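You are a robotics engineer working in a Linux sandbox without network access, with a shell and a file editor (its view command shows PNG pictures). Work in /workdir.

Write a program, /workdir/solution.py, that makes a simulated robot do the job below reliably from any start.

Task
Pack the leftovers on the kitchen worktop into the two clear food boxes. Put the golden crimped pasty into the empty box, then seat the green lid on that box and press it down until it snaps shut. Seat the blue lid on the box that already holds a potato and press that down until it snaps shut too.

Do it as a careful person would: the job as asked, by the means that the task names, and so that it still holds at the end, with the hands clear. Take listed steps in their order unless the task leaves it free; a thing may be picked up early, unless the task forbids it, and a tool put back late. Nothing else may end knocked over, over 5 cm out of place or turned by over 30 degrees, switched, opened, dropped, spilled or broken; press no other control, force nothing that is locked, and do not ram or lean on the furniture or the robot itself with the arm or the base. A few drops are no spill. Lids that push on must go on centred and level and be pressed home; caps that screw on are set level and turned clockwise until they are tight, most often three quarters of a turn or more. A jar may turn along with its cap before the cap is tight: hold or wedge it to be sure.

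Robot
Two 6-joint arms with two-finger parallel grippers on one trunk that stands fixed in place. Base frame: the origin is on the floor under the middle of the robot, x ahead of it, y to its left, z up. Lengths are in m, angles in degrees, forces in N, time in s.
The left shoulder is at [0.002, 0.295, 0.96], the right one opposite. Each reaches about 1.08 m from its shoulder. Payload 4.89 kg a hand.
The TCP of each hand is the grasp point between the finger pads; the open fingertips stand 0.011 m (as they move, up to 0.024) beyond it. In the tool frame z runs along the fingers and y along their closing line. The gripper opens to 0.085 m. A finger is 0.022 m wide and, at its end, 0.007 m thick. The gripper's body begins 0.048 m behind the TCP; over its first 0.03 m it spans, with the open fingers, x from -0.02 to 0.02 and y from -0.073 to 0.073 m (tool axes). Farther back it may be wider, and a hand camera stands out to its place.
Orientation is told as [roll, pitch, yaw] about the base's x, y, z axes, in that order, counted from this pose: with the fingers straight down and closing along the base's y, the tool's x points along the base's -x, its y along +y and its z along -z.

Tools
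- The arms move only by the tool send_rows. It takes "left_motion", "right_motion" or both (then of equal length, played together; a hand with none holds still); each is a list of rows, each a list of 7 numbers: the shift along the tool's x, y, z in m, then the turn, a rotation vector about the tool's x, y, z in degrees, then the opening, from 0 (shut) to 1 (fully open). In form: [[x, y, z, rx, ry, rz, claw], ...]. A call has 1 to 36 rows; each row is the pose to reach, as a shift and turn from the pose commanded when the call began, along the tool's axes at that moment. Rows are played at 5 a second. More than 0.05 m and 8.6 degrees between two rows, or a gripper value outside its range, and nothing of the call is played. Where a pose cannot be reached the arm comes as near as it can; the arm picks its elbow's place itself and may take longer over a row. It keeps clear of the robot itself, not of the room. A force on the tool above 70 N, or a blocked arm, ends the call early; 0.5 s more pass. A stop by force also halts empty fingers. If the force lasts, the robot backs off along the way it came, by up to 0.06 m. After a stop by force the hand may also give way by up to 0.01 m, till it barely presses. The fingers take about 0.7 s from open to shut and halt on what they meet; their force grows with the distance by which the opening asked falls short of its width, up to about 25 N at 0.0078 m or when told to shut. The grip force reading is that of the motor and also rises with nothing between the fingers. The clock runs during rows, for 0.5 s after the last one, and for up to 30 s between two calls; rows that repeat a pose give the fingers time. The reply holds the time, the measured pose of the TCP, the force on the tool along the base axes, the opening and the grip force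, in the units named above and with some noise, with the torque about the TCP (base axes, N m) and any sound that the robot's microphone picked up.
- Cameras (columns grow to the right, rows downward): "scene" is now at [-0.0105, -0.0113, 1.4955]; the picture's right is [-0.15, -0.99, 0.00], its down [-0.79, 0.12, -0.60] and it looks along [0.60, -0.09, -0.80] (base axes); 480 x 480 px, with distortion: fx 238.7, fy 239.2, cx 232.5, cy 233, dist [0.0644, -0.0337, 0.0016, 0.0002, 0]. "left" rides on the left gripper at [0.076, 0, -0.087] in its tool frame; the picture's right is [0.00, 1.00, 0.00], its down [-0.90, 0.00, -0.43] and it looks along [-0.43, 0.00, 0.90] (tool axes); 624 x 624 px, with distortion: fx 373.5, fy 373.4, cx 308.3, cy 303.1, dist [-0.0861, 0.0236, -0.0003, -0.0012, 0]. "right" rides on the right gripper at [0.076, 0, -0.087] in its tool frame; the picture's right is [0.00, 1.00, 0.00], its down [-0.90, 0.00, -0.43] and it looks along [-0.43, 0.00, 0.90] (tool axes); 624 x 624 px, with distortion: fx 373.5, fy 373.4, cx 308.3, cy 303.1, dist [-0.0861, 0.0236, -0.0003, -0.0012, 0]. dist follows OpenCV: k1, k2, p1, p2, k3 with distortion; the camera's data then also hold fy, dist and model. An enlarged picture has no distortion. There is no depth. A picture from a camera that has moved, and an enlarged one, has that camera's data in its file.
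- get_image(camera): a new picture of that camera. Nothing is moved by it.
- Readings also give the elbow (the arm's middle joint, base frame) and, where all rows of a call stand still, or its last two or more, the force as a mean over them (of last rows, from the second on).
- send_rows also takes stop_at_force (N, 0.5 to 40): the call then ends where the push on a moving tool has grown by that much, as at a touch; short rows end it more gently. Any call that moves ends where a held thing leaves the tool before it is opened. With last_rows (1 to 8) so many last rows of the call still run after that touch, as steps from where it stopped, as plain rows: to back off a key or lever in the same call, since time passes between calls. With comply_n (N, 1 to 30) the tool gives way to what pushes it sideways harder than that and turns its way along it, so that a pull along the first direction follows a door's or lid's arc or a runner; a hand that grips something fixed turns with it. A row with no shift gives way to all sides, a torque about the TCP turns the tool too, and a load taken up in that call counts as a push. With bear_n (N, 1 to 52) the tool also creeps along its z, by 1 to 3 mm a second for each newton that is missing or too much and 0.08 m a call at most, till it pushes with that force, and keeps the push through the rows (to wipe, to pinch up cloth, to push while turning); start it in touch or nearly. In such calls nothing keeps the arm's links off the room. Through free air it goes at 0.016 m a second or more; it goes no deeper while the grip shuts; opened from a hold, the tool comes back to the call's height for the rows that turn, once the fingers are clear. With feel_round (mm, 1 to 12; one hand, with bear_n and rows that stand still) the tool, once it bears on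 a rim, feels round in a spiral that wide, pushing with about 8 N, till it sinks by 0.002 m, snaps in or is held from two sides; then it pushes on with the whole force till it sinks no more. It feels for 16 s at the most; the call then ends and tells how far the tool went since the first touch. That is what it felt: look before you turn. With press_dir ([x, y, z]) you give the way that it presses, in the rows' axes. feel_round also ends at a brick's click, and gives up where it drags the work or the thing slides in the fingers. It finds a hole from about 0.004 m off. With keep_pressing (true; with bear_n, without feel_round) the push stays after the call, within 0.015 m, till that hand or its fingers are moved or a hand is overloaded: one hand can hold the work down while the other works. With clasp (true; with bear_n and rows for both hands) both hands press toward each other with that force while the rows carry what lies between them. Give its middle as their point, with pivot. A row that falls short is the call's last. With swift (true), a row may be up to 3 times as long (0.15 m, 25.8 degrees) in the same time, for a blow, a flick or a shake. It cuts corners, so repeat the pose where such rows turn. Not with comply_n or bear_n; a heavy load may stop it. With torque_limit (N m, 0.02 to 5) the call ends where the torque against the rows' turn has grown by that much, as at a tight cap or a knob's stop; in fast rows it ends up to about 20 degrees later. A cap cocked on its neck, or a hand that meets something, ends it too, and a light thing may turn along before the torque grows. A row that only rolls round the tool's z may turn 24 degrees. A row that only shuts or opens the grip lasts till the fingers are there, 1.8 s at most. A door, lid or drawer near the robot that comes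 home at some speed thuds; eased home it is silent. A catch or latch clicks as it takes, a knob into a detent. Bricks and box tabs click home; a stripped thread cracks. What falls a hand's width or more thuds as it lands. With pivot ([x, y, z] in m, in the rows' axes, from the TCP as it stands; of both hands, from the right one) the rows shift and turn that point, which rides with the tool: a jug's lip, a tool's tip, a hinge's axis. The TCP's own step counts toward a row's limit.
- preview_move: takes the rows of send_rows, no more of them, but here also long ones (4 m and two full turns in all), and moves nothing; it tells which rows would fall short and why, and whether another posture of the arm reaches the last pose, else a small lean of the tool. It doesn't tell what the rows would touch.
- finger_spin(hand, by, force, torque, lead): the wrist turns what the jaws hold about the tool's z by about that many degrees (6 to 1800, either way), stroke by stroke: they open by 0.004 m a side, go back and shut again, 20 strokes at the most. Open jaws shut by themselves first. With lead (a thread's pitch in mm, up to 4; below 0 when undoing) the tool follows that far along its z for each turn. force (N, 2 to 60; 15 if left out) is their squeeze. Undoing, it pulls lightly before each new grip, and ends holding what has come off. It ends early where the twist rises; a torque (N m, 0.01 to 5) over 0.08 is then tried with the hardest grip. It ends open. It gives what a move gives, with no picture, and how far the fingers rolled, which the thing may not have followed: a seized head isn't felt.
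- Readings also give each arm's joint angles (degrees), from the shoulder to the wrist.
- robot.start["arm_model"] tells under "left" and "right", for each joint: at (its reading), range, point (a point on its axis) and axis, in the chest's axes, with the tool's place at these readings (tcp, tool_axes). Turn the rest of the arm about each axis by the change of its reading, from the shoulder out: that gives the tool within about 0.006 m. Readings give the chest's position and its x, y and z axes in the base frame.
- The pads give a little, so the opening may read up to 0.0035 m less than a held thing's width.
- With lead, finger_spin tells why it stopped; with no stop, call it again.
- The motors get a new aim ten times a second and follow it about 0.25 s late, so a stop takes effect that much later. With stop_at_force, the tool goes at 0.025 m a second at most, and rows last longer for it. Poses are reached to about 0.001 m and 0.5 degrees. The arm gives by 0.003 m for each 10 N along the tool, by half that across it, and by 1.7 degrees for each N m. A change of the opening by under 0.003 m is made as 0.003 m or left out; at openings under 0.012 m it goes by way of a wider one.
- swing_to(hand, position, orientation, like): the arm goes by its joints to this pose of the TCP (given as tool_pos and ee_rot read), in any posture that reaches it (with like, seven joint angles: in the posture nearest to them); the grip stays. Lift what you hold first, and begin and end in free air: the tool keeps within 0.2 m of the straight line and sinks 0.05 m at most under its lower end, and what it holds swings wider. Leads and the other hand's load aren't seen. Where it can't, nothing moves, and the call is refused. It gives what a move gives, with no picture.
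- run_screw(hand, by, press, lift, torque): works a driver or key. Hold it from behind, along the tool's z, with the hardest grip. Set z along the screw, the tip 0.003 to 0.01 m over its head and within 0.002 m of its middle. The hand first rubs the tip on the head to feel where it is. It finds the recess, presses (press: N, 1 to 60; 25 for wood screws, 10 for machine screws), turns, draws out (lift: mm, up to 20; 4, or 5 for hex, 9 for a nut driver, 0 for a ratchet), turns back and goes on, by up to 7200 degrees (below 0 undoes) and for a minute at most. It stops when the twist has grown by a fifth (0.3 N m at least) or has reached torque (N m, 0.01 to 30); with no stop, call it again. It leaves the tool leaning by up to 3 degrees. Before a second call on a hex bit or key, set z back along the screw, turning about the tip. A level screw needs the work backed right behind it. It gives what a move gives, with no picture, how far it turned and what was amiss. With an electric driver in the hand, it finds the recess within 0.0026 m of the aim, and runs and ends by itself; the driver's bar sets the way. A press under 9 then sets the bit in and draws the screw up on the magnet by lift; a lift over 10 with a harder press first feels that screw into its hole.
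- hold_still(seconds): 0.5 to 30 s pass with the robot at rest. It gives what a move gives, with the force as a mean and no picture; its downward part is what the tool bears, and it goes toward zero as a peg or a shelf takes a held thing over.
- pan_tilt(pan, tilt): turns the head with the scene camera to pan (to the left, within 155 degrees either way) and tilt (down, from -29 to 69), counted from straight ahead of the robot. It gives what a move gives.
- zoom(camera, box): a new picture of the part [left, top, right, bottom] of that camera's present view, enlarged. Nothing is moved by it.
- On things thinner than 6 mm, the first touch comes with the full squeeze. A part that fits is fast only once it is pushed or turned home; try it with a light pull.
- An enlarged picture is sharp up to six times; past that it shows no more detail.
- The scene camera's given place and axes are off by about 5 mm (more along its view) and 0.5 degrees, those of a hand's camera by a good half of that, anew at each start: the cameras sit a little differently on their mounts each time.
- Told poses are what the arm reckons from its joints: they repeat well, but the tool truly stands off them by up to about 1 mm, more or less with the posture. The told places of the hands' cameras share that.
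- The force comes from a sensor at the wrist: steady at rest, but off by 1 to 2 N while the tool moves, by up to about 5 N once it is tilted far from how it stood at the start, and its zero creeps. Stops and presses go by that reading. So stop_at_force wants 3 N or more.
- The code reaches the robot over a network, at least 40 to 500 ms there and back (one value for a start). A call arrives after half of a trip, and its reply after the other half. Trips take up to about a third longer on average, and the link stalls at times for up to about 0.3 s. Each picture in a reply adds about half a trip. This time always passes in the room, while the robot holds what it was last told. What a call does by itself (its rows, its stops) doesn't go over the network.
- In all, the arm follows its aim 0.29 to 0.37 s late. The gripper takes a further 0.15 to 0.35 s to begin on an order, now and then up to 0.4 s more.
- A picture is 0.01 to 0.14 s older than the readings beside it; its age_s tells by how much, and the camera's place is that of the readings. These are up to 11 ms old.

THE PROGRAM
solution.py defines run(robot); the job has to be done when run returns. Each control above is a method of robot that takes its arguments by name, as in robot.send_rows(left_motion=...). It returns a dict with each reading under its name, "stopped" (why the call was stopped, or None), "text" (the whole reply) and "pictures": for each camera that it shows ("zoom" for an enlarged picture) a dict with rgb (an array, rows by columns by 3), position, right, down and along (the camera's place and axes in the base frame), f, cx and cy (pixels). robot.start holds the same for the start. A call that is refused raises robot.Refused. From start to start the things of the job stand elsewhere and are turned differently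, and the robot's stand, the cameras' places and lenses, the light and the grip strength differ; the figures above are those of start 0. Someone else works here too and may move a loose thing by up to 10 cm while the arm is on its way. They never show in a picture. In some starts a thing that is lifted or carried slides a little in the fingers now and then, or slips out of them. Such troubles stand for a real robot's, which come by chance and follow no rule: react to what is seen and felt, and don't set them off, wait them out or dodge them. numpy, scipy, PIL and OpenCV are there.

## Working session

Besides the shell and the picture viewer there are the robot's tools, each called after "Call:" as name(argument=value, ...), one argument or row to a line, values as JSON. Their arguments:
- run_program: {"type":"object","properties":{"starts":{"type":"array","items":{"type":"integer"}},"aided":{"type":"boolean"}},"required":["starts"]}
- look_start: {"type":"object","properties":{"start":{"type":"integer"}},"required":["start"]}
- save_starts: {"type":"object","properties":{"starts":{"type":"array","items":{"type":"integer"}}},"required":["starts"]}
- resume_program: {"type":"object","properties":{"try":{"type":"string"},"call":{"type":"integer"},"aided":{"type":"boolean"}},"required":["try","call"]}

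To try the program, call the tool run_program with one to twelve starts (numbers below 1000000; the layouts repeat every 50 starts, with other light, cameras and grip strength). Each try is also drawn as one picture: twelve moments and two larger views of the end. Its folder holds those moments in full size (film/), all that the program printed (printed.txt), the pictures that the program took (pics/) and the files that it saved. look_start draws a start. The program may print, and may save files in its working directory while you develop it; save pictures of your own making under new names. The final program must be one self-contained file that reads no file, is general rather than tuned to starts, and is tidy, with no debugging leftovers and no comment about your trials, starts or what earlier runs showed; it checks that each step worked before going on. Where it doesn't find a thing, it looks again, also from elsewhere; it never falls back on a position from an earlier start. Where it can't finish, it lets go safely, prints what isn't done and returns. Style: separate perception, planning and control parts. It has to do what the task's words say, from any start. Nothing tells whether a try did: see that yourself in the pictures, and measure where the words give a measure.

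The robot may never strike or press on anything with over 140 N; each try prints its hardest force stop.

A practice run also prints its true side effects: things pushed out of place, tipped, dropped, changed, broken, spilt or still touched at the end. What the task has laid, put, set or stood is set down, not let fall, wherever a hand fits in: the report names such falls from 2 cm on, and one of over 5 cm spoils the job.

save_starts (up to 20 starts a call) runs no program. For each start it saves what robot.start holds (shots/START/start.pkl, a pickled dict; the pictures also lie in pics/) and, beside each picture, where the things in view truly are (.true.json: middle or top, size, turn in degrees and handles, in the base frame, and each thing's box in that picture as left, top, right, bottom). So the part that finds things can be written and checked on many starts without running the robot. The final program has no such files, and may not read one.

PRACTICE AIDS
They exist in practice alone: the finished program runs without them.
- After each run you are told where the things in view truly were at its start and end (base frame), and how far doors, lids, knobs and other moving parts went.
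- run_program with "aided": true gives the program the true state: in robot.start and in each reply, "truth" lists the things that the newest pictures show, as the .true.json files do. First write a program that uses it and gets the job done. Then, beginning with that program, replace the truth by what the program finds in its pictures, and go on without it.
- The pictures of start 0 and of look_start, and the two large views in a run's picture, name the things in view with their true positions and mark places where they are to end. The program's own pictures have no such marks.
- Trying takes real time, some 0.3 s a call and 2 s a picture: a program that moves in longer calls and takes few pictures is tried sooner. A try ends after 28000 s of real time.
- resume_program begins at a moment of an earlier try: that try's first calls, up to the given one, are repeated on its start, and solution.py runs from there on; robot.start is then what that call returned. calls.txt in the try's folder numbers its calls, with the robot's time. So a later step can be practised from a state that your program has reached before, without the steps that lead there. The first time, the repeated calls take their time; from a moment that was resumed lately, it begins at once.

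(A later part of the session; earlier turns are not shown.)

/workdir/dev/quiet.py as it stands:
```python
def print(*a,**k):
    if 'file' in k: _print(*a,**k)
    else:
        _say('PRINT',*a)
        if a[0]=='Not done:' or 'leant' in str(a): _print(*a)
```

Call:
run_program(
  starts=[35,36,37,38,39,40,41,42,43,44,45,46],
)

```text
start 35: the program ran to its end; ended at 303 s after 128 calls; force stops 0; side effects: none; picture: runs/060_start35/film.png
truly, at the start (base frame, m): pasty middle [0.652, 0.152, 0.947], turned 139.0 degrees; food box middle [0.623, -0.132, 0.96], turned 79.0 degrees; food box middle [0.468, 0.149, 0.96], turned -93.0 degrees; baking potato middle [0.468, 0.149, 0.959], turned -93.0 degrees; lid middle [0.487, 0.318, 0.948], turned -93.0 degrees; lid middle [0.439, -0.19, 0.948], turned -93.0 degrees; baking potato middle [0.67, 0.358, 0.954], turned -93.0 degrees
truly, at the end (base frame, m): pasty middle [0.616, -0.131, 0.963], turned 83.0 degrees; food box middle [0.62, -0.131, 0.96], turned 78.0 degrees; food box middle [0.472, 0.149, 0.96], turned -93.0 degrees; third cooker-side wall cupboard cupboard door middle [0.691, -0.221, 1.678], turned to 0.0 degrees (shut 0.0, open 94.0); second cooker-side wall cupboard cupboard door middle [0.711, 0.124, 1.678], turned to 0.0 degrees (shut 0.0, open 94.0)
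truly, parts that move: second cooker-side wall cupboard cupboard door turns from 0 (shut) to 94 (open) degrees: 0 at the start, 0 to 0 on the way, 0 at the end; third cooker-side wall cupboard cupboard door turns from 0 (shut) to 94 (open) degrees: 0 at the start, 0 to 0 on the way, 0 at the end; top north units drawer slides from 0 (shut) to 475 (open) mm: 0 at the start, 0 to 0 on the way, 0 at the end; dial turns from 0 (shut) to 355 (open) degrees: 0 at the start, 0 to 0 on the way, 0 at the end; second north units drawer slides from 0 (shut) to 475 (open) mm: 0 at the start, 0 to 0 on the way, 0 at the end; third north units drawer slides from 0 (shut) to 475 (open) mm: 0 at the start, 0 to 0 on the way, 0 at the end; pressure cooker stop button slides from 0 (shut) to 3 (open) mm: -0 at the start, -0 to -0 on the way, -0 at the end; pressure cooker lid catch slides from 0 (shut) to 20 (open) mm: 0 at the start, 0 to 0 on the way, 0 at the end

start 36: the program ran to its end; ended at 335 s after 139 calls; force stops 0; side effects: none; picture: runs/060_start36/film.png
truly, at the start (base frame, m): pasty middle [0.782, 0.185, 0.947], turned 6.0 degrees; food box middle [0.678, -0.175, 0.96], turned 166.0 degrees; food box middle [0.47, 0.139, 0.96], turned -90.0 degrees; baking potato middle [0.47, 0.139, 0.959], turned -90.0 degrees; lid middle [0.459, -0.201, 0.948], turned -90.0 degrees; lid middle [0.481, 0.309, 0.948], turned -90.0 degrees
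truly, at the end (base frame, m): pasty middle [0.681, -0.169, 0.962], turned -15.0 degrees; food box middle [0.679, -0.174, 0.96], turned 166.0 degrees; food box middle [0.474, 0.14, 0.96], turned -90.0 degrees; third cooker-side wall cupboard cupboard door middle [0.713, -0.219, 1.678], turned to 0.0 degrees (shut 0.0, open 94.0); second cooker-side wall cupboard cupboard door middle [0.714, 0.127, 1.678], turned to 0.0 degrees (shut 0.0, open 94.0)
truly, parts that move: second cooker-side wall cupboard cupboard door turns from 0 (shut) to 94 (open) degrees: 0 at the start, 0 to 0 on the way, 0 at the end; third cooker-side wall cupboard cupboard door turns from 0 (shut) to 94 (open) degrees: 0 at the start, 0 to 0 on the way, 0 at the end; top north units drawer slides from 0 (shut) to 475 (open) mm: 0 at the start, 0 to 0 on the way, 0 at the end; dial turns from 0 (shut) to 355 (open) degrees: 0 at the start, 0 to 0 on the way, 0 at the end; second north units drawer slides from 0 (shut) to 475 (open) mm: 0 at the start, 0 to 0 on the way, 0 at the end; pressure cooker stop button slides from 0 (shut) to 3 (open) mm: -0 at the start, -0 to -0 on the way, -0 at the end; pressure cooker lid catch slides from 0 (shut) to 20 (open) mm: 0 at the start, 0 to 0 on the way, 0 at the end; pressure cooker start button slides from 0 (shut) to 3 (open) mm: -0 at the start, -0 to -0 on the way, -0 at the end

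start 37: the program ran to its end; ended at 320 s after 143 calls; force stops 0; side effects: none; picture: runs/060_start37/film.png
truly, at the start (base frame, m): pasty middle [0.587, 0.139, 0.947], turned 0.0 degrees; food box middle [0.605, -0.183, 0.96], turned 16.0 degrees; food box middle [0.46, 0.141, 0.96], turned -90.0 degrees; lid middle [0.448, -0.199, 0.948], turned -90.0 degrees; baking potato middle [0.46, 0.141, 0.959], turned -90.0 degrees; lid middle [0.471, 0.311, 0.948], turned -90.0 degrees
truly, at the end (base frame, m): pasty middle [0.602, -0.173, 0.962], turned 11.0 degrees; food box middle [0.605, -0.178, 0.96], turned 17.0 degrees; food box middle [0.464, 0.141, 0.96], turned -90.0 degrees; third cooker-side wall cupboard cupboard door middle [0.702, -0.217, 1.678], turned to 0.0 degrees (shut 0.0, open 94.0); second cooker-side wall cupboard cupboard door middle [0.704, 0.129, 1.678], turned to 0.0 degrees (shut 0.0, open 94.0)
truly, parts that move: second cooker-side wall cupboard cupboard door turns from 0 (shut) to 94 (open) degrees: 0 at the start, 0 to 0 on the way, 0 at the end; third cooker-side wall cupboard cupboard door turns from 0 (shut) to 94 (open) degrees: 0 at the start, 0 to 0 on the way, 0 at the end; top north units drawer slides from 0 (shut) to 475 (open) mm: 0 at the start, 0 to 0 on the way, 0 at the end; dial turns from 0 (shut) to 355 (open) degrees: 0 at the start, 0 to 0 on the way, 0 at the end; second north units drawer slides from 0 (shut) to 475 (open) mm: 0 at the start, 0 to 0 on the way, 0 at the end; pressure cooker stop button slides from 0 (shut) to 3 (open) mm: -0 at the start, -0 to -0 on the way, -0 at the end; pressure cooker start button slides from 0 (shut) to 3 (open) mm: -0 at the start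, -0 to -0 on the way, -0 at the end; pressure cooker lid catch slides from 0 (shut) to 20 (open) mm: 0 at the start, 0 to 0 on the way, 0 at the end
Setback: the pasty has been moved

start 38: the program ran to its end; ended at 308 s after 138 calls; force stops 0; side effects: none; picture: runs/060_start38/film.png
truly, at the start (base frame, m): pasty middle [0.857, 0.057, 0.947], turned -111.0 degrees; food box middle [0.581, -0.113, 0.96], turned -95.0 degrees; food box middle [0.494, 0.101, 0.96], turned -94.0 degrees; lid middle [0.46, -0.237, 0.948], turned -94.0 degrees; baking potato middle [0.494, 0.101, 0.959], turned -94.0 degrees; lid middle [0.516, 0.27, 0.948], turned -94.0 degrees; saucepan lid middle [0.643, -0.449, 1.045], turned -154.0 degrees; saucepan middle [0.568, -0.485, 0.979], turned -154.0 degrees
truly, at the end (base frame, m): pasty middle [0.582, -0.114, 0.962], turned -90.0 degrees; food box middle [0.576, -0.113, 0.96], turned -95.0 degrees; food box middle [0.498, 0.1, 0.96], turned -94.0 degrees; third cooker-side wall cupboard cupboard door middle [0.712, -0.272, 1.678], turned to 0.0 degrees (shut 0.0, open 94.0)
truly, parts that move: third cooker-side wall cupboard cupboard door turns from 0 (shut) to 94 (open) degrees: 0 at the start, 0 to 0 on the way, 0 at the end; top north units drawer slides from 0 (shut) to 475 (open) mm: 0 at the start, 0 to 0 on the way, 0 at the end; dial turns from 0 (shut) to 355 (open) degrees: 0 at the start, 0 to 0 on the way, 0 at the end; second north units drawer slides from 0 (shut) to 475 (open) mm: 0 at the start, 0 to 0 on the way, 0 at the end; pressure cooker stop button slides from 0 (shut) to 3 (open) mm: -0 at the start, -0 to -0 on the way, -0 at the end; pressure cooker lid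 catch slides from 0 (shut) to 20 (open) mm: 0 at the start, 0 to 0 on the way, 0 at the end; pressure cooker start button slides from 0 (shut) to 3 (open) mm: -0 at the start, -0 to -0 on the way, -0 at the end

start 39: the program ran to its end; ended at 382 s after 157 calls; force stops 0; side effects: none; picture: runs/060_start39/film.png
truly, at the start (base frame, m): pasty middle [0.933, 0.096, 0.947], turned -127.0 degrees; food box middle [0.729, -0.047, 0.96], turned -177.0 degrees; food box middle [0.473, 0.155, 0.96], turned -85.0 degrees; lid middle [0.467, 0.325, 0.948], turned -85.0 degrees; baking potato middle [0.473, 0.155, 0.959], turned -85.0 degrees; lid middle [0.495, -0.185, 0.948], turned -85.0 degrees; baking potato middle [0.642, 0.392, 0.954], turned -85.0 degrees; pressure cooker lid catch middle [0.612, 0.65, 1.181], slid to 0.0 (shut 0.0, open 0.02); saucepan lid middle [0.71, -0.364, 1.045], turned -145.0 degrees; dial middle [0.826, 0.359, 0.978], turned to 0.0 degrees (shut 0.0, open 355.0); saucepan middle [0.642, -0.412, 0.979], turned -145.0 degrees; pressure cooker stop button middle [0.639, 0.636, 0.995], slid to -0.0 (shut 0.0, open 0.003); kitchen timer middle [0.826, 0.359, 0.947], turned -85.0 degrees
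truly, at the end (base frame, m): pasty middle [0.731, -0.047, 0.962], turned 178.0 degrees; food box middle [0.73, -0.041, 0.96], turned -177.0 degrees; food box middle [0.477, 0.155, 0.96], turned -85.0 degrees; second cooker-side wall cupboard cupboard door middle [0.717, 0.166, 1.678], turned to 0.0 degrees (shut 0.0, open 94.0); third cooker-side wall cupboard cupboard door middle [0.749, -0.178, 1.678], turned to 0.0 degrees (shut 0.0, open 94.0)
truly, parts that move: pressure cooker lid catch slides from 0 (shut) to 20 (open) mm: 0 at the start, 0 to 0 on the way, 0 at the end; dial turns from 0 (shut) to 355 (open) degrees: 0 at the start, 0 to 0 on the way, 0 at the end; pressure cooker stop button slides from 0 (shut) to 3 (open) mm: -0 at the start, -0 to -0 on the way, -0 at the end; second cooker-side wall cupboard cupboard door turns from 0 (shut) to 94 (open) degrees: 0 at the start, 0 to 0 on the way, 0 at the end; third cooker-side wall cupboard cupboard door turns from 0 (shut) to 94 (open) degrees: 0 at the start, 0 to 0 on the way, 0 at the end; top north units drawer slides from 0 (shut) to 475 (open) mm: 0 at the start, 0 to 0 on the way, 0 at the end; second north units drawer slides from 0 (shut) to 475 (open) mm: 0 at the start, 0 to 0 on the way, 0 at the end; pressure cooker start button slides from 0 (shut) to 3 (open) mm: -0 at the start, -0 to -0 on the way, -0 at the end

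start 40: the program ran to its end; ended at 397 s after 168 calls; force stops 0; side effects: none; picture: runs/060_start40/film.png
truly, at the start (base frame, m): pasty middle [0.847, -0.051, 0.947], turned -169.0 degrees; food box middle [0.614, -0.145, 0.96], turned -136.0 degrees; food box middle [0.456, 0.154, 0.96], turned -88.0 degrees; lid middle [0.46, -0.187, 0.948], turned -88.0 degrees; baking potato middle [0.456, 0.154, 0.959], turned -88.0 degrees; lid middle [0.459, 0.324, 0.948], turned -88.0 degrees; saucepan lid middle [0.666, -0.376, 1.045], turned -148.0 degrees; saucepan middle [0.595, -0.421, 0.979], turned -148.0 degrees; baking potato middle [0.637, 0.381, 0.954], turned -88.0 degrees
truly, at the end (base frame, m): pasty middle [0.616, -0.141, 0.965], turned -143.0 degrees; food box middle [0.613, -0.143, 0.96], turned -135.0 degrees; food box middle [0.46, 0.154, 0.96], turned -88.0 degrees; second cooker-side wall cupboard cupboard door middle [0.7, 0.153, 1.678], turned to 0.0 degrees (shut 0.0, open 94.0); third cooker-side wall cupboard cupboard door middle [0.715, -0.193, 1.678], turned to 0.0 degrees (shut 0.0, open 94.0)
truly, parts that move: second cooker-side wall cupboard cupboard door turns from 0 (shut) to 94 (open) degrees: 0 at the start, 0 to 0 on the way, 0 at the end; third cooker-side wall cupboard cupboard door turns from 0 (shut) to 94 (open) degrees: 0 at the start, 0 to 0 on the way, 0 at the end; top north units drawer slides from 0 (shut) to 475 (open) mm: 0 at the start, 0 to 0 on the way, 0 at the end; dial turns from 0 (shut) to 355 (open) degrees: 0 at the start, 0 to 0 on the way, 0 at the end; second north units drawer slides from 0 (shut) to 475 (open) mm: 0 at the start, 0 to 0 on the way, 0 at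 the end; pressure cooker stop button slides from 0 (shut) to 3 (open) mm: -0 at the start, -0 to -0 on the way, -0 at the end; pressure cooker lid catch slides from 0 (shut) to 20 (open) mm: 0 at the start, 0 to 0 on the way, 0 at the end; pressure cooker start button slides from 0 (shut) to 3 (open) mm: -0 at the start, -0 to -0 on the way, -0 at the end
Setback: the pasty has been moved
Setback: the fingers missed the lid's rim

start 41: the program ran to its end; ended at 262 s after 128 calls; force stops 0; side effects: none; picture: runs/060_start41/film.png
truly, at the start (base frame, m): pasty middle [0.668, 0.221, 0.947], turned 82.0 degrees; food box middle [0.707, -0.126, 0.96], turned -129.0 degrees; food box middle [0.493, 0.152, 0.96], turned -92.0 degrees; baking potato middle [0.493, 0.152, 0.959], turned -92.0 degrees; lid middle [0.473, -0.187, 0.948], turned -92.0 degrees; lid middle [0.508, 0.322, 0.948], turned -92.0 degrees; baking potato middle [0.69, 0.366, 0.954], turned -92.0 degrees; saucepan lid middle [0.664, -0.392, 1.045], turned -152.0 degrees; saucepan middle [0.59, -0.431, 0.979], turned -152.0 degrees; top north units drawer middle [0.654, 0.144, 0.805], slid to 0.0 (shut 0.0, open 0.475); dial middle [0.868, 0.311, 0.978], turned to 0.0 degrees (shut 0.0, open 355.0); kitchen timer middle [0.868, 0.311, 0.947], turned -92.0 degrees
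truly, at the end (base frame, m): pasty middle [0.699, -0.121, 0.962], turned 47.0 degrees; food box middle [0.703, -0.124, 0.96], turned -128.0 degrees; food box middle [0.497, 0.152, 0.96], turned -92.0 degrees; third cooker-side wall cupboard cupboard door middle [0.726, -0.212, 1.678], turned to 0.0 degrees (shut 0.0, open 94.0); second cooker-side wall cupboard cupboard door middle [0.736, 0.134, 1.678], turned to 0.0 degrees (shut 0.0, open 94.0)
truly, parts that move: top north units drawer slides from 0 (shut) to 475 (open) mm: 0 at the start, 0 to 0 on the way, 0 at the end; dial turns from 0 (shut) to 355 (open) degrees: 0 at the start, 0 to 0 on the way, 0 at the end; second cooker-side wall cupboard cupboard door turns from 0 (shut) to 94 (open) degrees: 0 at the start, 0 to 0 on the way, 0 at the end; third cooker-side wall cupboard cupboard door turns from 0 (shut) to 94 (open) degrees: 0 at the start, 0 to 0 on the way, 0 at the end; second north units drawer slides from 0 (shut) to 475 (open) mm: 0 at the start, 0 to 0 on the way, 0 at the end; pressure cooker stop button slides from 0 (shut) to 3 (open) mm: -0 at the start, -0 to -0 on the way, -0 at the end; pressure cooker lid catch slides from 0 (shut) to 20 (open) mm: 0 at the start, 0 to 0 on the way, 0 at the end; pressure cooker start button slides from 0 (shut) to 3 (open) mm: -0 at the start, -0 to -0 on the way, -0 at the end

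start 42: the program ran to its end; ended at 468 s after 193 calls; force stops 0; side effects: none; picture: runs/060_start42/film.png
truly, at the start (base frame, m): pasty middle [0.852, 0.071, 0.947], turned -8.0 degrees; food box middle [0.67, -0.131, 0.96], turned -109.0 degrees; food box middle [0.46, 0.125, 0.96], turned -90.0 degrees; baking potato middle [0.46, 0.125, 0.959], turned -90.0 degrees; lid middle [0.47, 0.295, 0.948], turned -90.0 degrees; lid middle [0.452, -0.215, 0.948], turned -90.0 degrees; baking potato middle [0.649, 0.346, 0.954], turned -90.0 degrees
truly, at the end (base frame, m): pasty middle [0.668, -0.135, 0.965], turned -102.0 degrees; food box middle [0.668, -0.131, 0.96], turned -110.0 degrees; food box middle [0.466, 0.125, 0.96], turned -90.0 degrees; third cooker-side wall cupboard cupboard door middle [0.706, -0.231, 1.678], turned to 0.0 degrees (shut 0.0, open 94.0); second cooker-side wall cupboard cupboard door middle [0.704, 0.115, 1.678], turned to 0.0 degrees (shut 0.0, open 94.0)
truly, parts that move: second cooker-side wall cupboard cupboard door turns from 0 (shut) to 94 (open) degrees: 0 at the start, 0 to 0 on the way, 0 at the end; third cooker-side wall cupboard cupboard door turns from 0 (shut) to 94 (open) degrees: 0 at the start, 0 to 0 on the way, 0 at the end; top north units drawer slides from 0 (shut) to 475 (open) mm: 0 at the start, 0 to 0 on the way, 0 at the end; dial turns from 0 (shut) to 355 (open) degrees: 0 at the start, 0 to 0 on the way, 0 at the end; second north units drawer slides from 0 (shut) to 475 (open) mm: 0 at the start, 0 to 0 on the way, 0 at the end; pressure cooker stop button slides from 0 (shut) to 3 (open) mm: -0 at the start, -0 to -0 on the way, -0 at the end; pressure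 cooker lid catch slides from 0 (shut) to 20 (open) mm: 0 at the start, 0 to 0 on the way, 0 at the end; pressure cooker start button slides from 0 (shut) to 3 (open) mm: -0 at the start, -0 to -0 on the way, -0 at the end
Setback: stopped in row 8 (left hand): the held thing left the tool; the commanded pose is now the measured one
Setback: stopped in row 9 (right hand): the held thing left the tool; the commanded pose is now the measured one
Setback: stopped in row 9 (right hand): the held thing left the tool; the commanded pose is now the measured one

start 43: the program ran to its end; ended at 394 s after 163 calls; force stops 0; side effects: none; picture: runs/060_start43/film.png
truly, at the start (base frame, m): pasty middle [0.608, -0.075, 0.947], turned 177.0 degrees; food box middle [0.673, -0.222, 0.96], turned 17.0 degrees; food box middle [0.526, 0.119, 0.96], turned -97.0 degrees; baking potato middle [0.526, 0.119, 0.959], turned -97.0 degrees; lid middle [0.556, 0.286, 0.948], turned -97.0 degrees; lid middle [0.475, -0.218, 0.948], turned -97.0 degrees; saucepan lid middle [0.647, -0.438, 1.045], turned -157.0 degrees; baking potato middle [0.74, 0.315, 0.954], turned -97.0 degrees; saucepan middle [0.571, -0.471, 0.979], turned -157.0 degrees
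truly, at the end (base frame, m): pasty middle [0.676, -0.221, 0.962], turned -168.0 degrees; food box middle [0.671, -0.217, 0.96], turned 16.0 degrees; food box middle [0.53, 0.119, 0.96], turned -96.0 degrees; third cooker-side wall cupboard cupboard door middle [0.725, -0.265, 1.678], turned to 0.0 degrees (shut 0.0, open 94.0)
truly, parts that move: third cooker-side wall cupboard cupboard door turns from 0 (shut) to 94 (open) degrees: 0 at the start, 0 to 0 on the way, 0 at the end; top north units drawer slides from 0 (shut) to 475 (open) mm: 0 at the start, 0 to 0 on the way, 0 at the end; second north units drawer slides from 0 (shut) to 475 (open) mm: 0 at the start, 0 to 0 on the way, 0 at the end; dial turns from 0 (shut) to 355 (open) degrees: 0 at the start, 0 to 0 on the way, 0 at the end; pressure cooker stop button slides from 0 (shut) to 3 (open) mm: -0 at the start, -0 to -0 on the way, -0 at the end; pressure cooker lid catch slides from 0 (shut) to 20 (open) mm: 0 at the start, 0 to 0 on the way, 0 at the end; pressure cooker start button slides from 0 (shut) to 3 (open) mm: -0 at the start, -0 to -0 on the way, -0 at the end
Setback: the pasty has been moved

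start 44: the program ran to its end; ended at 292 s after 139 calls; force stops 0; side effects: none; picture: runs/060_start44/film.png
truly, at the start (base frame, m): pasty middle [0.795, 0.182, 0.947], turned 159.0 degrees; food box middle [0.617, -0.091, 0.96], turned -102.0 degrees; food box middle [0.458, 0.17, 0.96], turned -83.0 degrees; lid middle [0.489, -0.169, 0.948], turned -83.0 degrees; saucepan lid middle [0.708, -0.343, 1.045], turned -143.0 degrees; lid middle [0.448, 0.34, 0.948], turned -83.0 degrees; baking potato middle [0.458, 0.17, 0.959], turned -83.0 degrees; saucepan middle [0.641, -0.392, 0.979], turned -143.0 degrees; baking potato middle [0.621, 0.411, 0.954], turned -83.0 degrees; pressure cooker lid catch middle [0.585, 0.669, 1.181], slid to 0.0 (shut 0.0, open 0.02); dial middle [0.806, 0.383, 0.978], turned to 0.0 degrees (shut 0.0, open 355.0)
truly, at the end (base frame, m): pasty middle [0.618, -0.088, 0.962], turned 82.0 degrees; food box middle [0.623, -0.093, 0.96], turned -102.0 degrees; food box middle [0.462, 0.171, 0.96], turned -83.0 degrees; second cooker-side wall cupboard cupboard door middle [0.702, 0.188, 1.678], turned to 0.0 degrees (shut 0.0, open 94.0); third cooker-side wall cupboard cupboard door middle [0.743, -0.156, 1.678], turned to 0.0 degrees (shut 0.0, open 94.0)
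truly, parts that move: pressure cooker lid catch slides from 0 (shut) to 20 (open) mm: 0 at the start, 0 to 0 on the way, 0 at the end; dial turns from 0 (shut) to 355 (open) degrees: 0 at the start, 0 to 0 on the way, 0 at the end; second cooker-side wall cupboard cupboard door turns from 0 (shut) to 94 (open) degrees: 0 at the start, 0 to 0 on the way, 0 at the end; third cooker-side wall cupboard cupboard door turns from 0 (shut) to 94 (open) degrees: 0 at the start, 0 to 0 on the way, 0 at the end; top north units drawer slides from 0 (shut) to 475 (open) mm: 0 at the start, 0 to 0 on the way, 0 at the end; second north units drawer slides from 0 (shut) to 475 (open) mm: 0 at the start, 0 to 0 on the way, 0 at the end; pressure cooker stop button slides from 0 (shut) to 3 (open) mm: -0 at the start, -0 to -0 on the way, -0 at the end; pressure cooker start button slides from 0 (shut) to 3 (open) mm: -0 at the start, -0 to -0 on the way, -0 at the end

start 45: the program ran to its end; ended at 275 s after 124 calls; force stops 0; side effects: none; picture: runs/060_start45/film.png
truly, at the start (base frame, m): pasty middle [0.915, -0.012, 0.947], turned 85.0 degrees; food box middle [0.697, -0.179, 0.96], turned 28.0 degrees; food box middle [0.496, 0.122, 0.96], turned -92.0 degrees; lid middle [0.473, -0.217, 0.948], turned -92.0 degrees; saucepan lid middle [0.662, -0.423, 1.045], turned -152.0 degrees; baking potato middle [0.496, 0.122, 0.959], turned -92.0 degrees; saucepan middle [0.589, -0.462, 0.979], turned -152.0 degrees; lid middle [0.512, 0.292, 0.948], turned -92.0 degrees
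truly, at the end (base frame, m): pasty middle [0.695, -0.169, 0.963], turned 34.0 degrees; food box middle [0.696, -0.174, 0.96], turned 29.0 degrees; food box middle [0.5, 0.122, 0.96], turned -92.0 degrees; third cooker-side wall cupboard cupboard door middle [0.726, -0.244, 1.678], turned to 0.0 degrees (shut 0.0, open 94.0)
truly, parts that move: third cooker-side wall cupboard cupboard door turns from 0 (shut) to 94 (open) degrees: 0 at the start, 0 to 0 on the way, 0 at the end; top north units drawer slides from 0 (shut) to 475 (open) mm: 0 at the start, 0 to 0 on the way, 0 at the end; dial turns from 0 (shut) to 355 (open) degrees: 0 at the start, 0 to 0 on the way, 0 at the end; second north units drawer slides from 0 (shut) to 475 (open) mm: 0 at the start, 0 to 0 on the way, 0 at the end; pressure cooker stop button slides from 0 (shut) to 3 (open) mm: -0 at the start, -0 to -0 on the way, -0 at the end; pressure cooker lid catch slides from 0 (shut) to 20 (open) mm: 0 at the start, 0 to 0 on the way, 0 at the end; pressure cooker start button slides from 0 (shut) to 3 (open) mm: -0 at the start, -0 to -0 on the way, -0 at the end

start 46: the program ran to its end; ended at 289 s after 131 calls; force stops 0; side effects: none; picture: runs/060_start46/film.png
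truly, at the start (base frame, m): pasty middle [0.864, -0.013, 0.947], turned 43.0 degrees; food box middle [0.679, -0.22, 0.96], turned 67.0 degrees; food box middle [0.518, 0.074, 0.96], turned -97.0 degrees; lid middle [0.467, -0.262, 0.948], turned -97.0 degrees; pressure cooker lid catch middle [0.759, 0.528, 1.181], slid to 0.0 (shut 0.0, open 0.02)
truly, at the end (base frame, m): pasty middle [0.669, -0.218, 0.963], turned 62.0 degrees; food box middle [0.675, -0.218, 0.96], turned 67.0 degrees; food box middle [0.522, 0.074, 0.96], turned -97.0 degrees; third cooker-side wall cupboard cupboard door middle [0.717, -0.31, 1.678], turned to 0.0 degrees (shut 0.0, open 94.0)
truly, parts that move: pressure cooker lid catch slides from 0 (shut) to 20 (open) mm: 0 at the start, 0 to 0 on the way, 0 at the end; third cooker-side wall cupboard cupboard door turns from 0 (shut) to 94 (open) degrees: 0 at the start, 0 to 0 on the way, 0 at the end; top north units drawer slides from 0 (shut) to 475 (open) mm: 0 at the start, 0 to 0 on the way, 0 at the end; dial turns from 0 (shut) to 355 (open) degrees: 0 at the start, 0 to 0 on the way, 0 at the end; second north units drawer slides from 0 (shut) to 475 (open) mm: 0 at the start, 0 to 0 on the way, 0 at the end; pressure cooker stop button slides from 0 (shut) to 3 (open) mm: -0 at the start, -0 to -0 on the way, -0 at the end; pressure cooker start button slides from 0 (shut) to 3 (open) mm: -0 at the start, -0 to -0 on the way, -0 at the end
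```

```bash
cd /workdir; cp solution.py /tmp/final_060.py; ls runs/060_start35 runs/060_start35/film; grep -c . runs/060_*/printed.txt; python3 - <<'EOF'
from PIL import Image, ImageDraw
import glob
im=Image.new('RGB',(1500,1200))
for i,s in enumerate(range(35,47)):
    f=sorted(glob.glob(f'runs/060_start{s}/film/*.png'))[-1]
    a=Image.open(f); w,h=a.size
    c=a.crop((int(.2*w),int(.33*h),int(.8*w),int(.69*h))).resize((500,300),Image.LANCZOS)
    ImageDraw.Draw(c).text((5,5),str(s),fill='yellow')
    im.paste(c,((i%3)*500,(i//3)*300))
im.save('/tmp/m.png'); print(a.size)
EOF
```

```text
runs/060_start35:
calls.txt
film
film.png
pics
printed.txt
solution.py

runs/060_start35/film:
00_0s.png
01_26s.png
02_48s.png
03_69s.png
04_86s.png
05_108s.png
06_141s.png
07_170s.png
08_201s.png
09_228s.png
10_269s.png
11_303s.png
runs/060_start35/printed.txt:0
runs/060_start36/printed.txt:0
runs/060_start37/printed.txt:1
runs/060_start38/printed.txt:0
runs/060_start39/printed.txt:0
runs/060_start40/printed.txt:2
runs/060_start41/printed.txt:0
runs/060_start42/printed.txt:3
runs/060_start43/printed.txt:1
runs/060_start44/printed.txt:0
runs/060_start45/printed.txt:0
runs/060_start46/printed.txt:0
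(640, 400)
```

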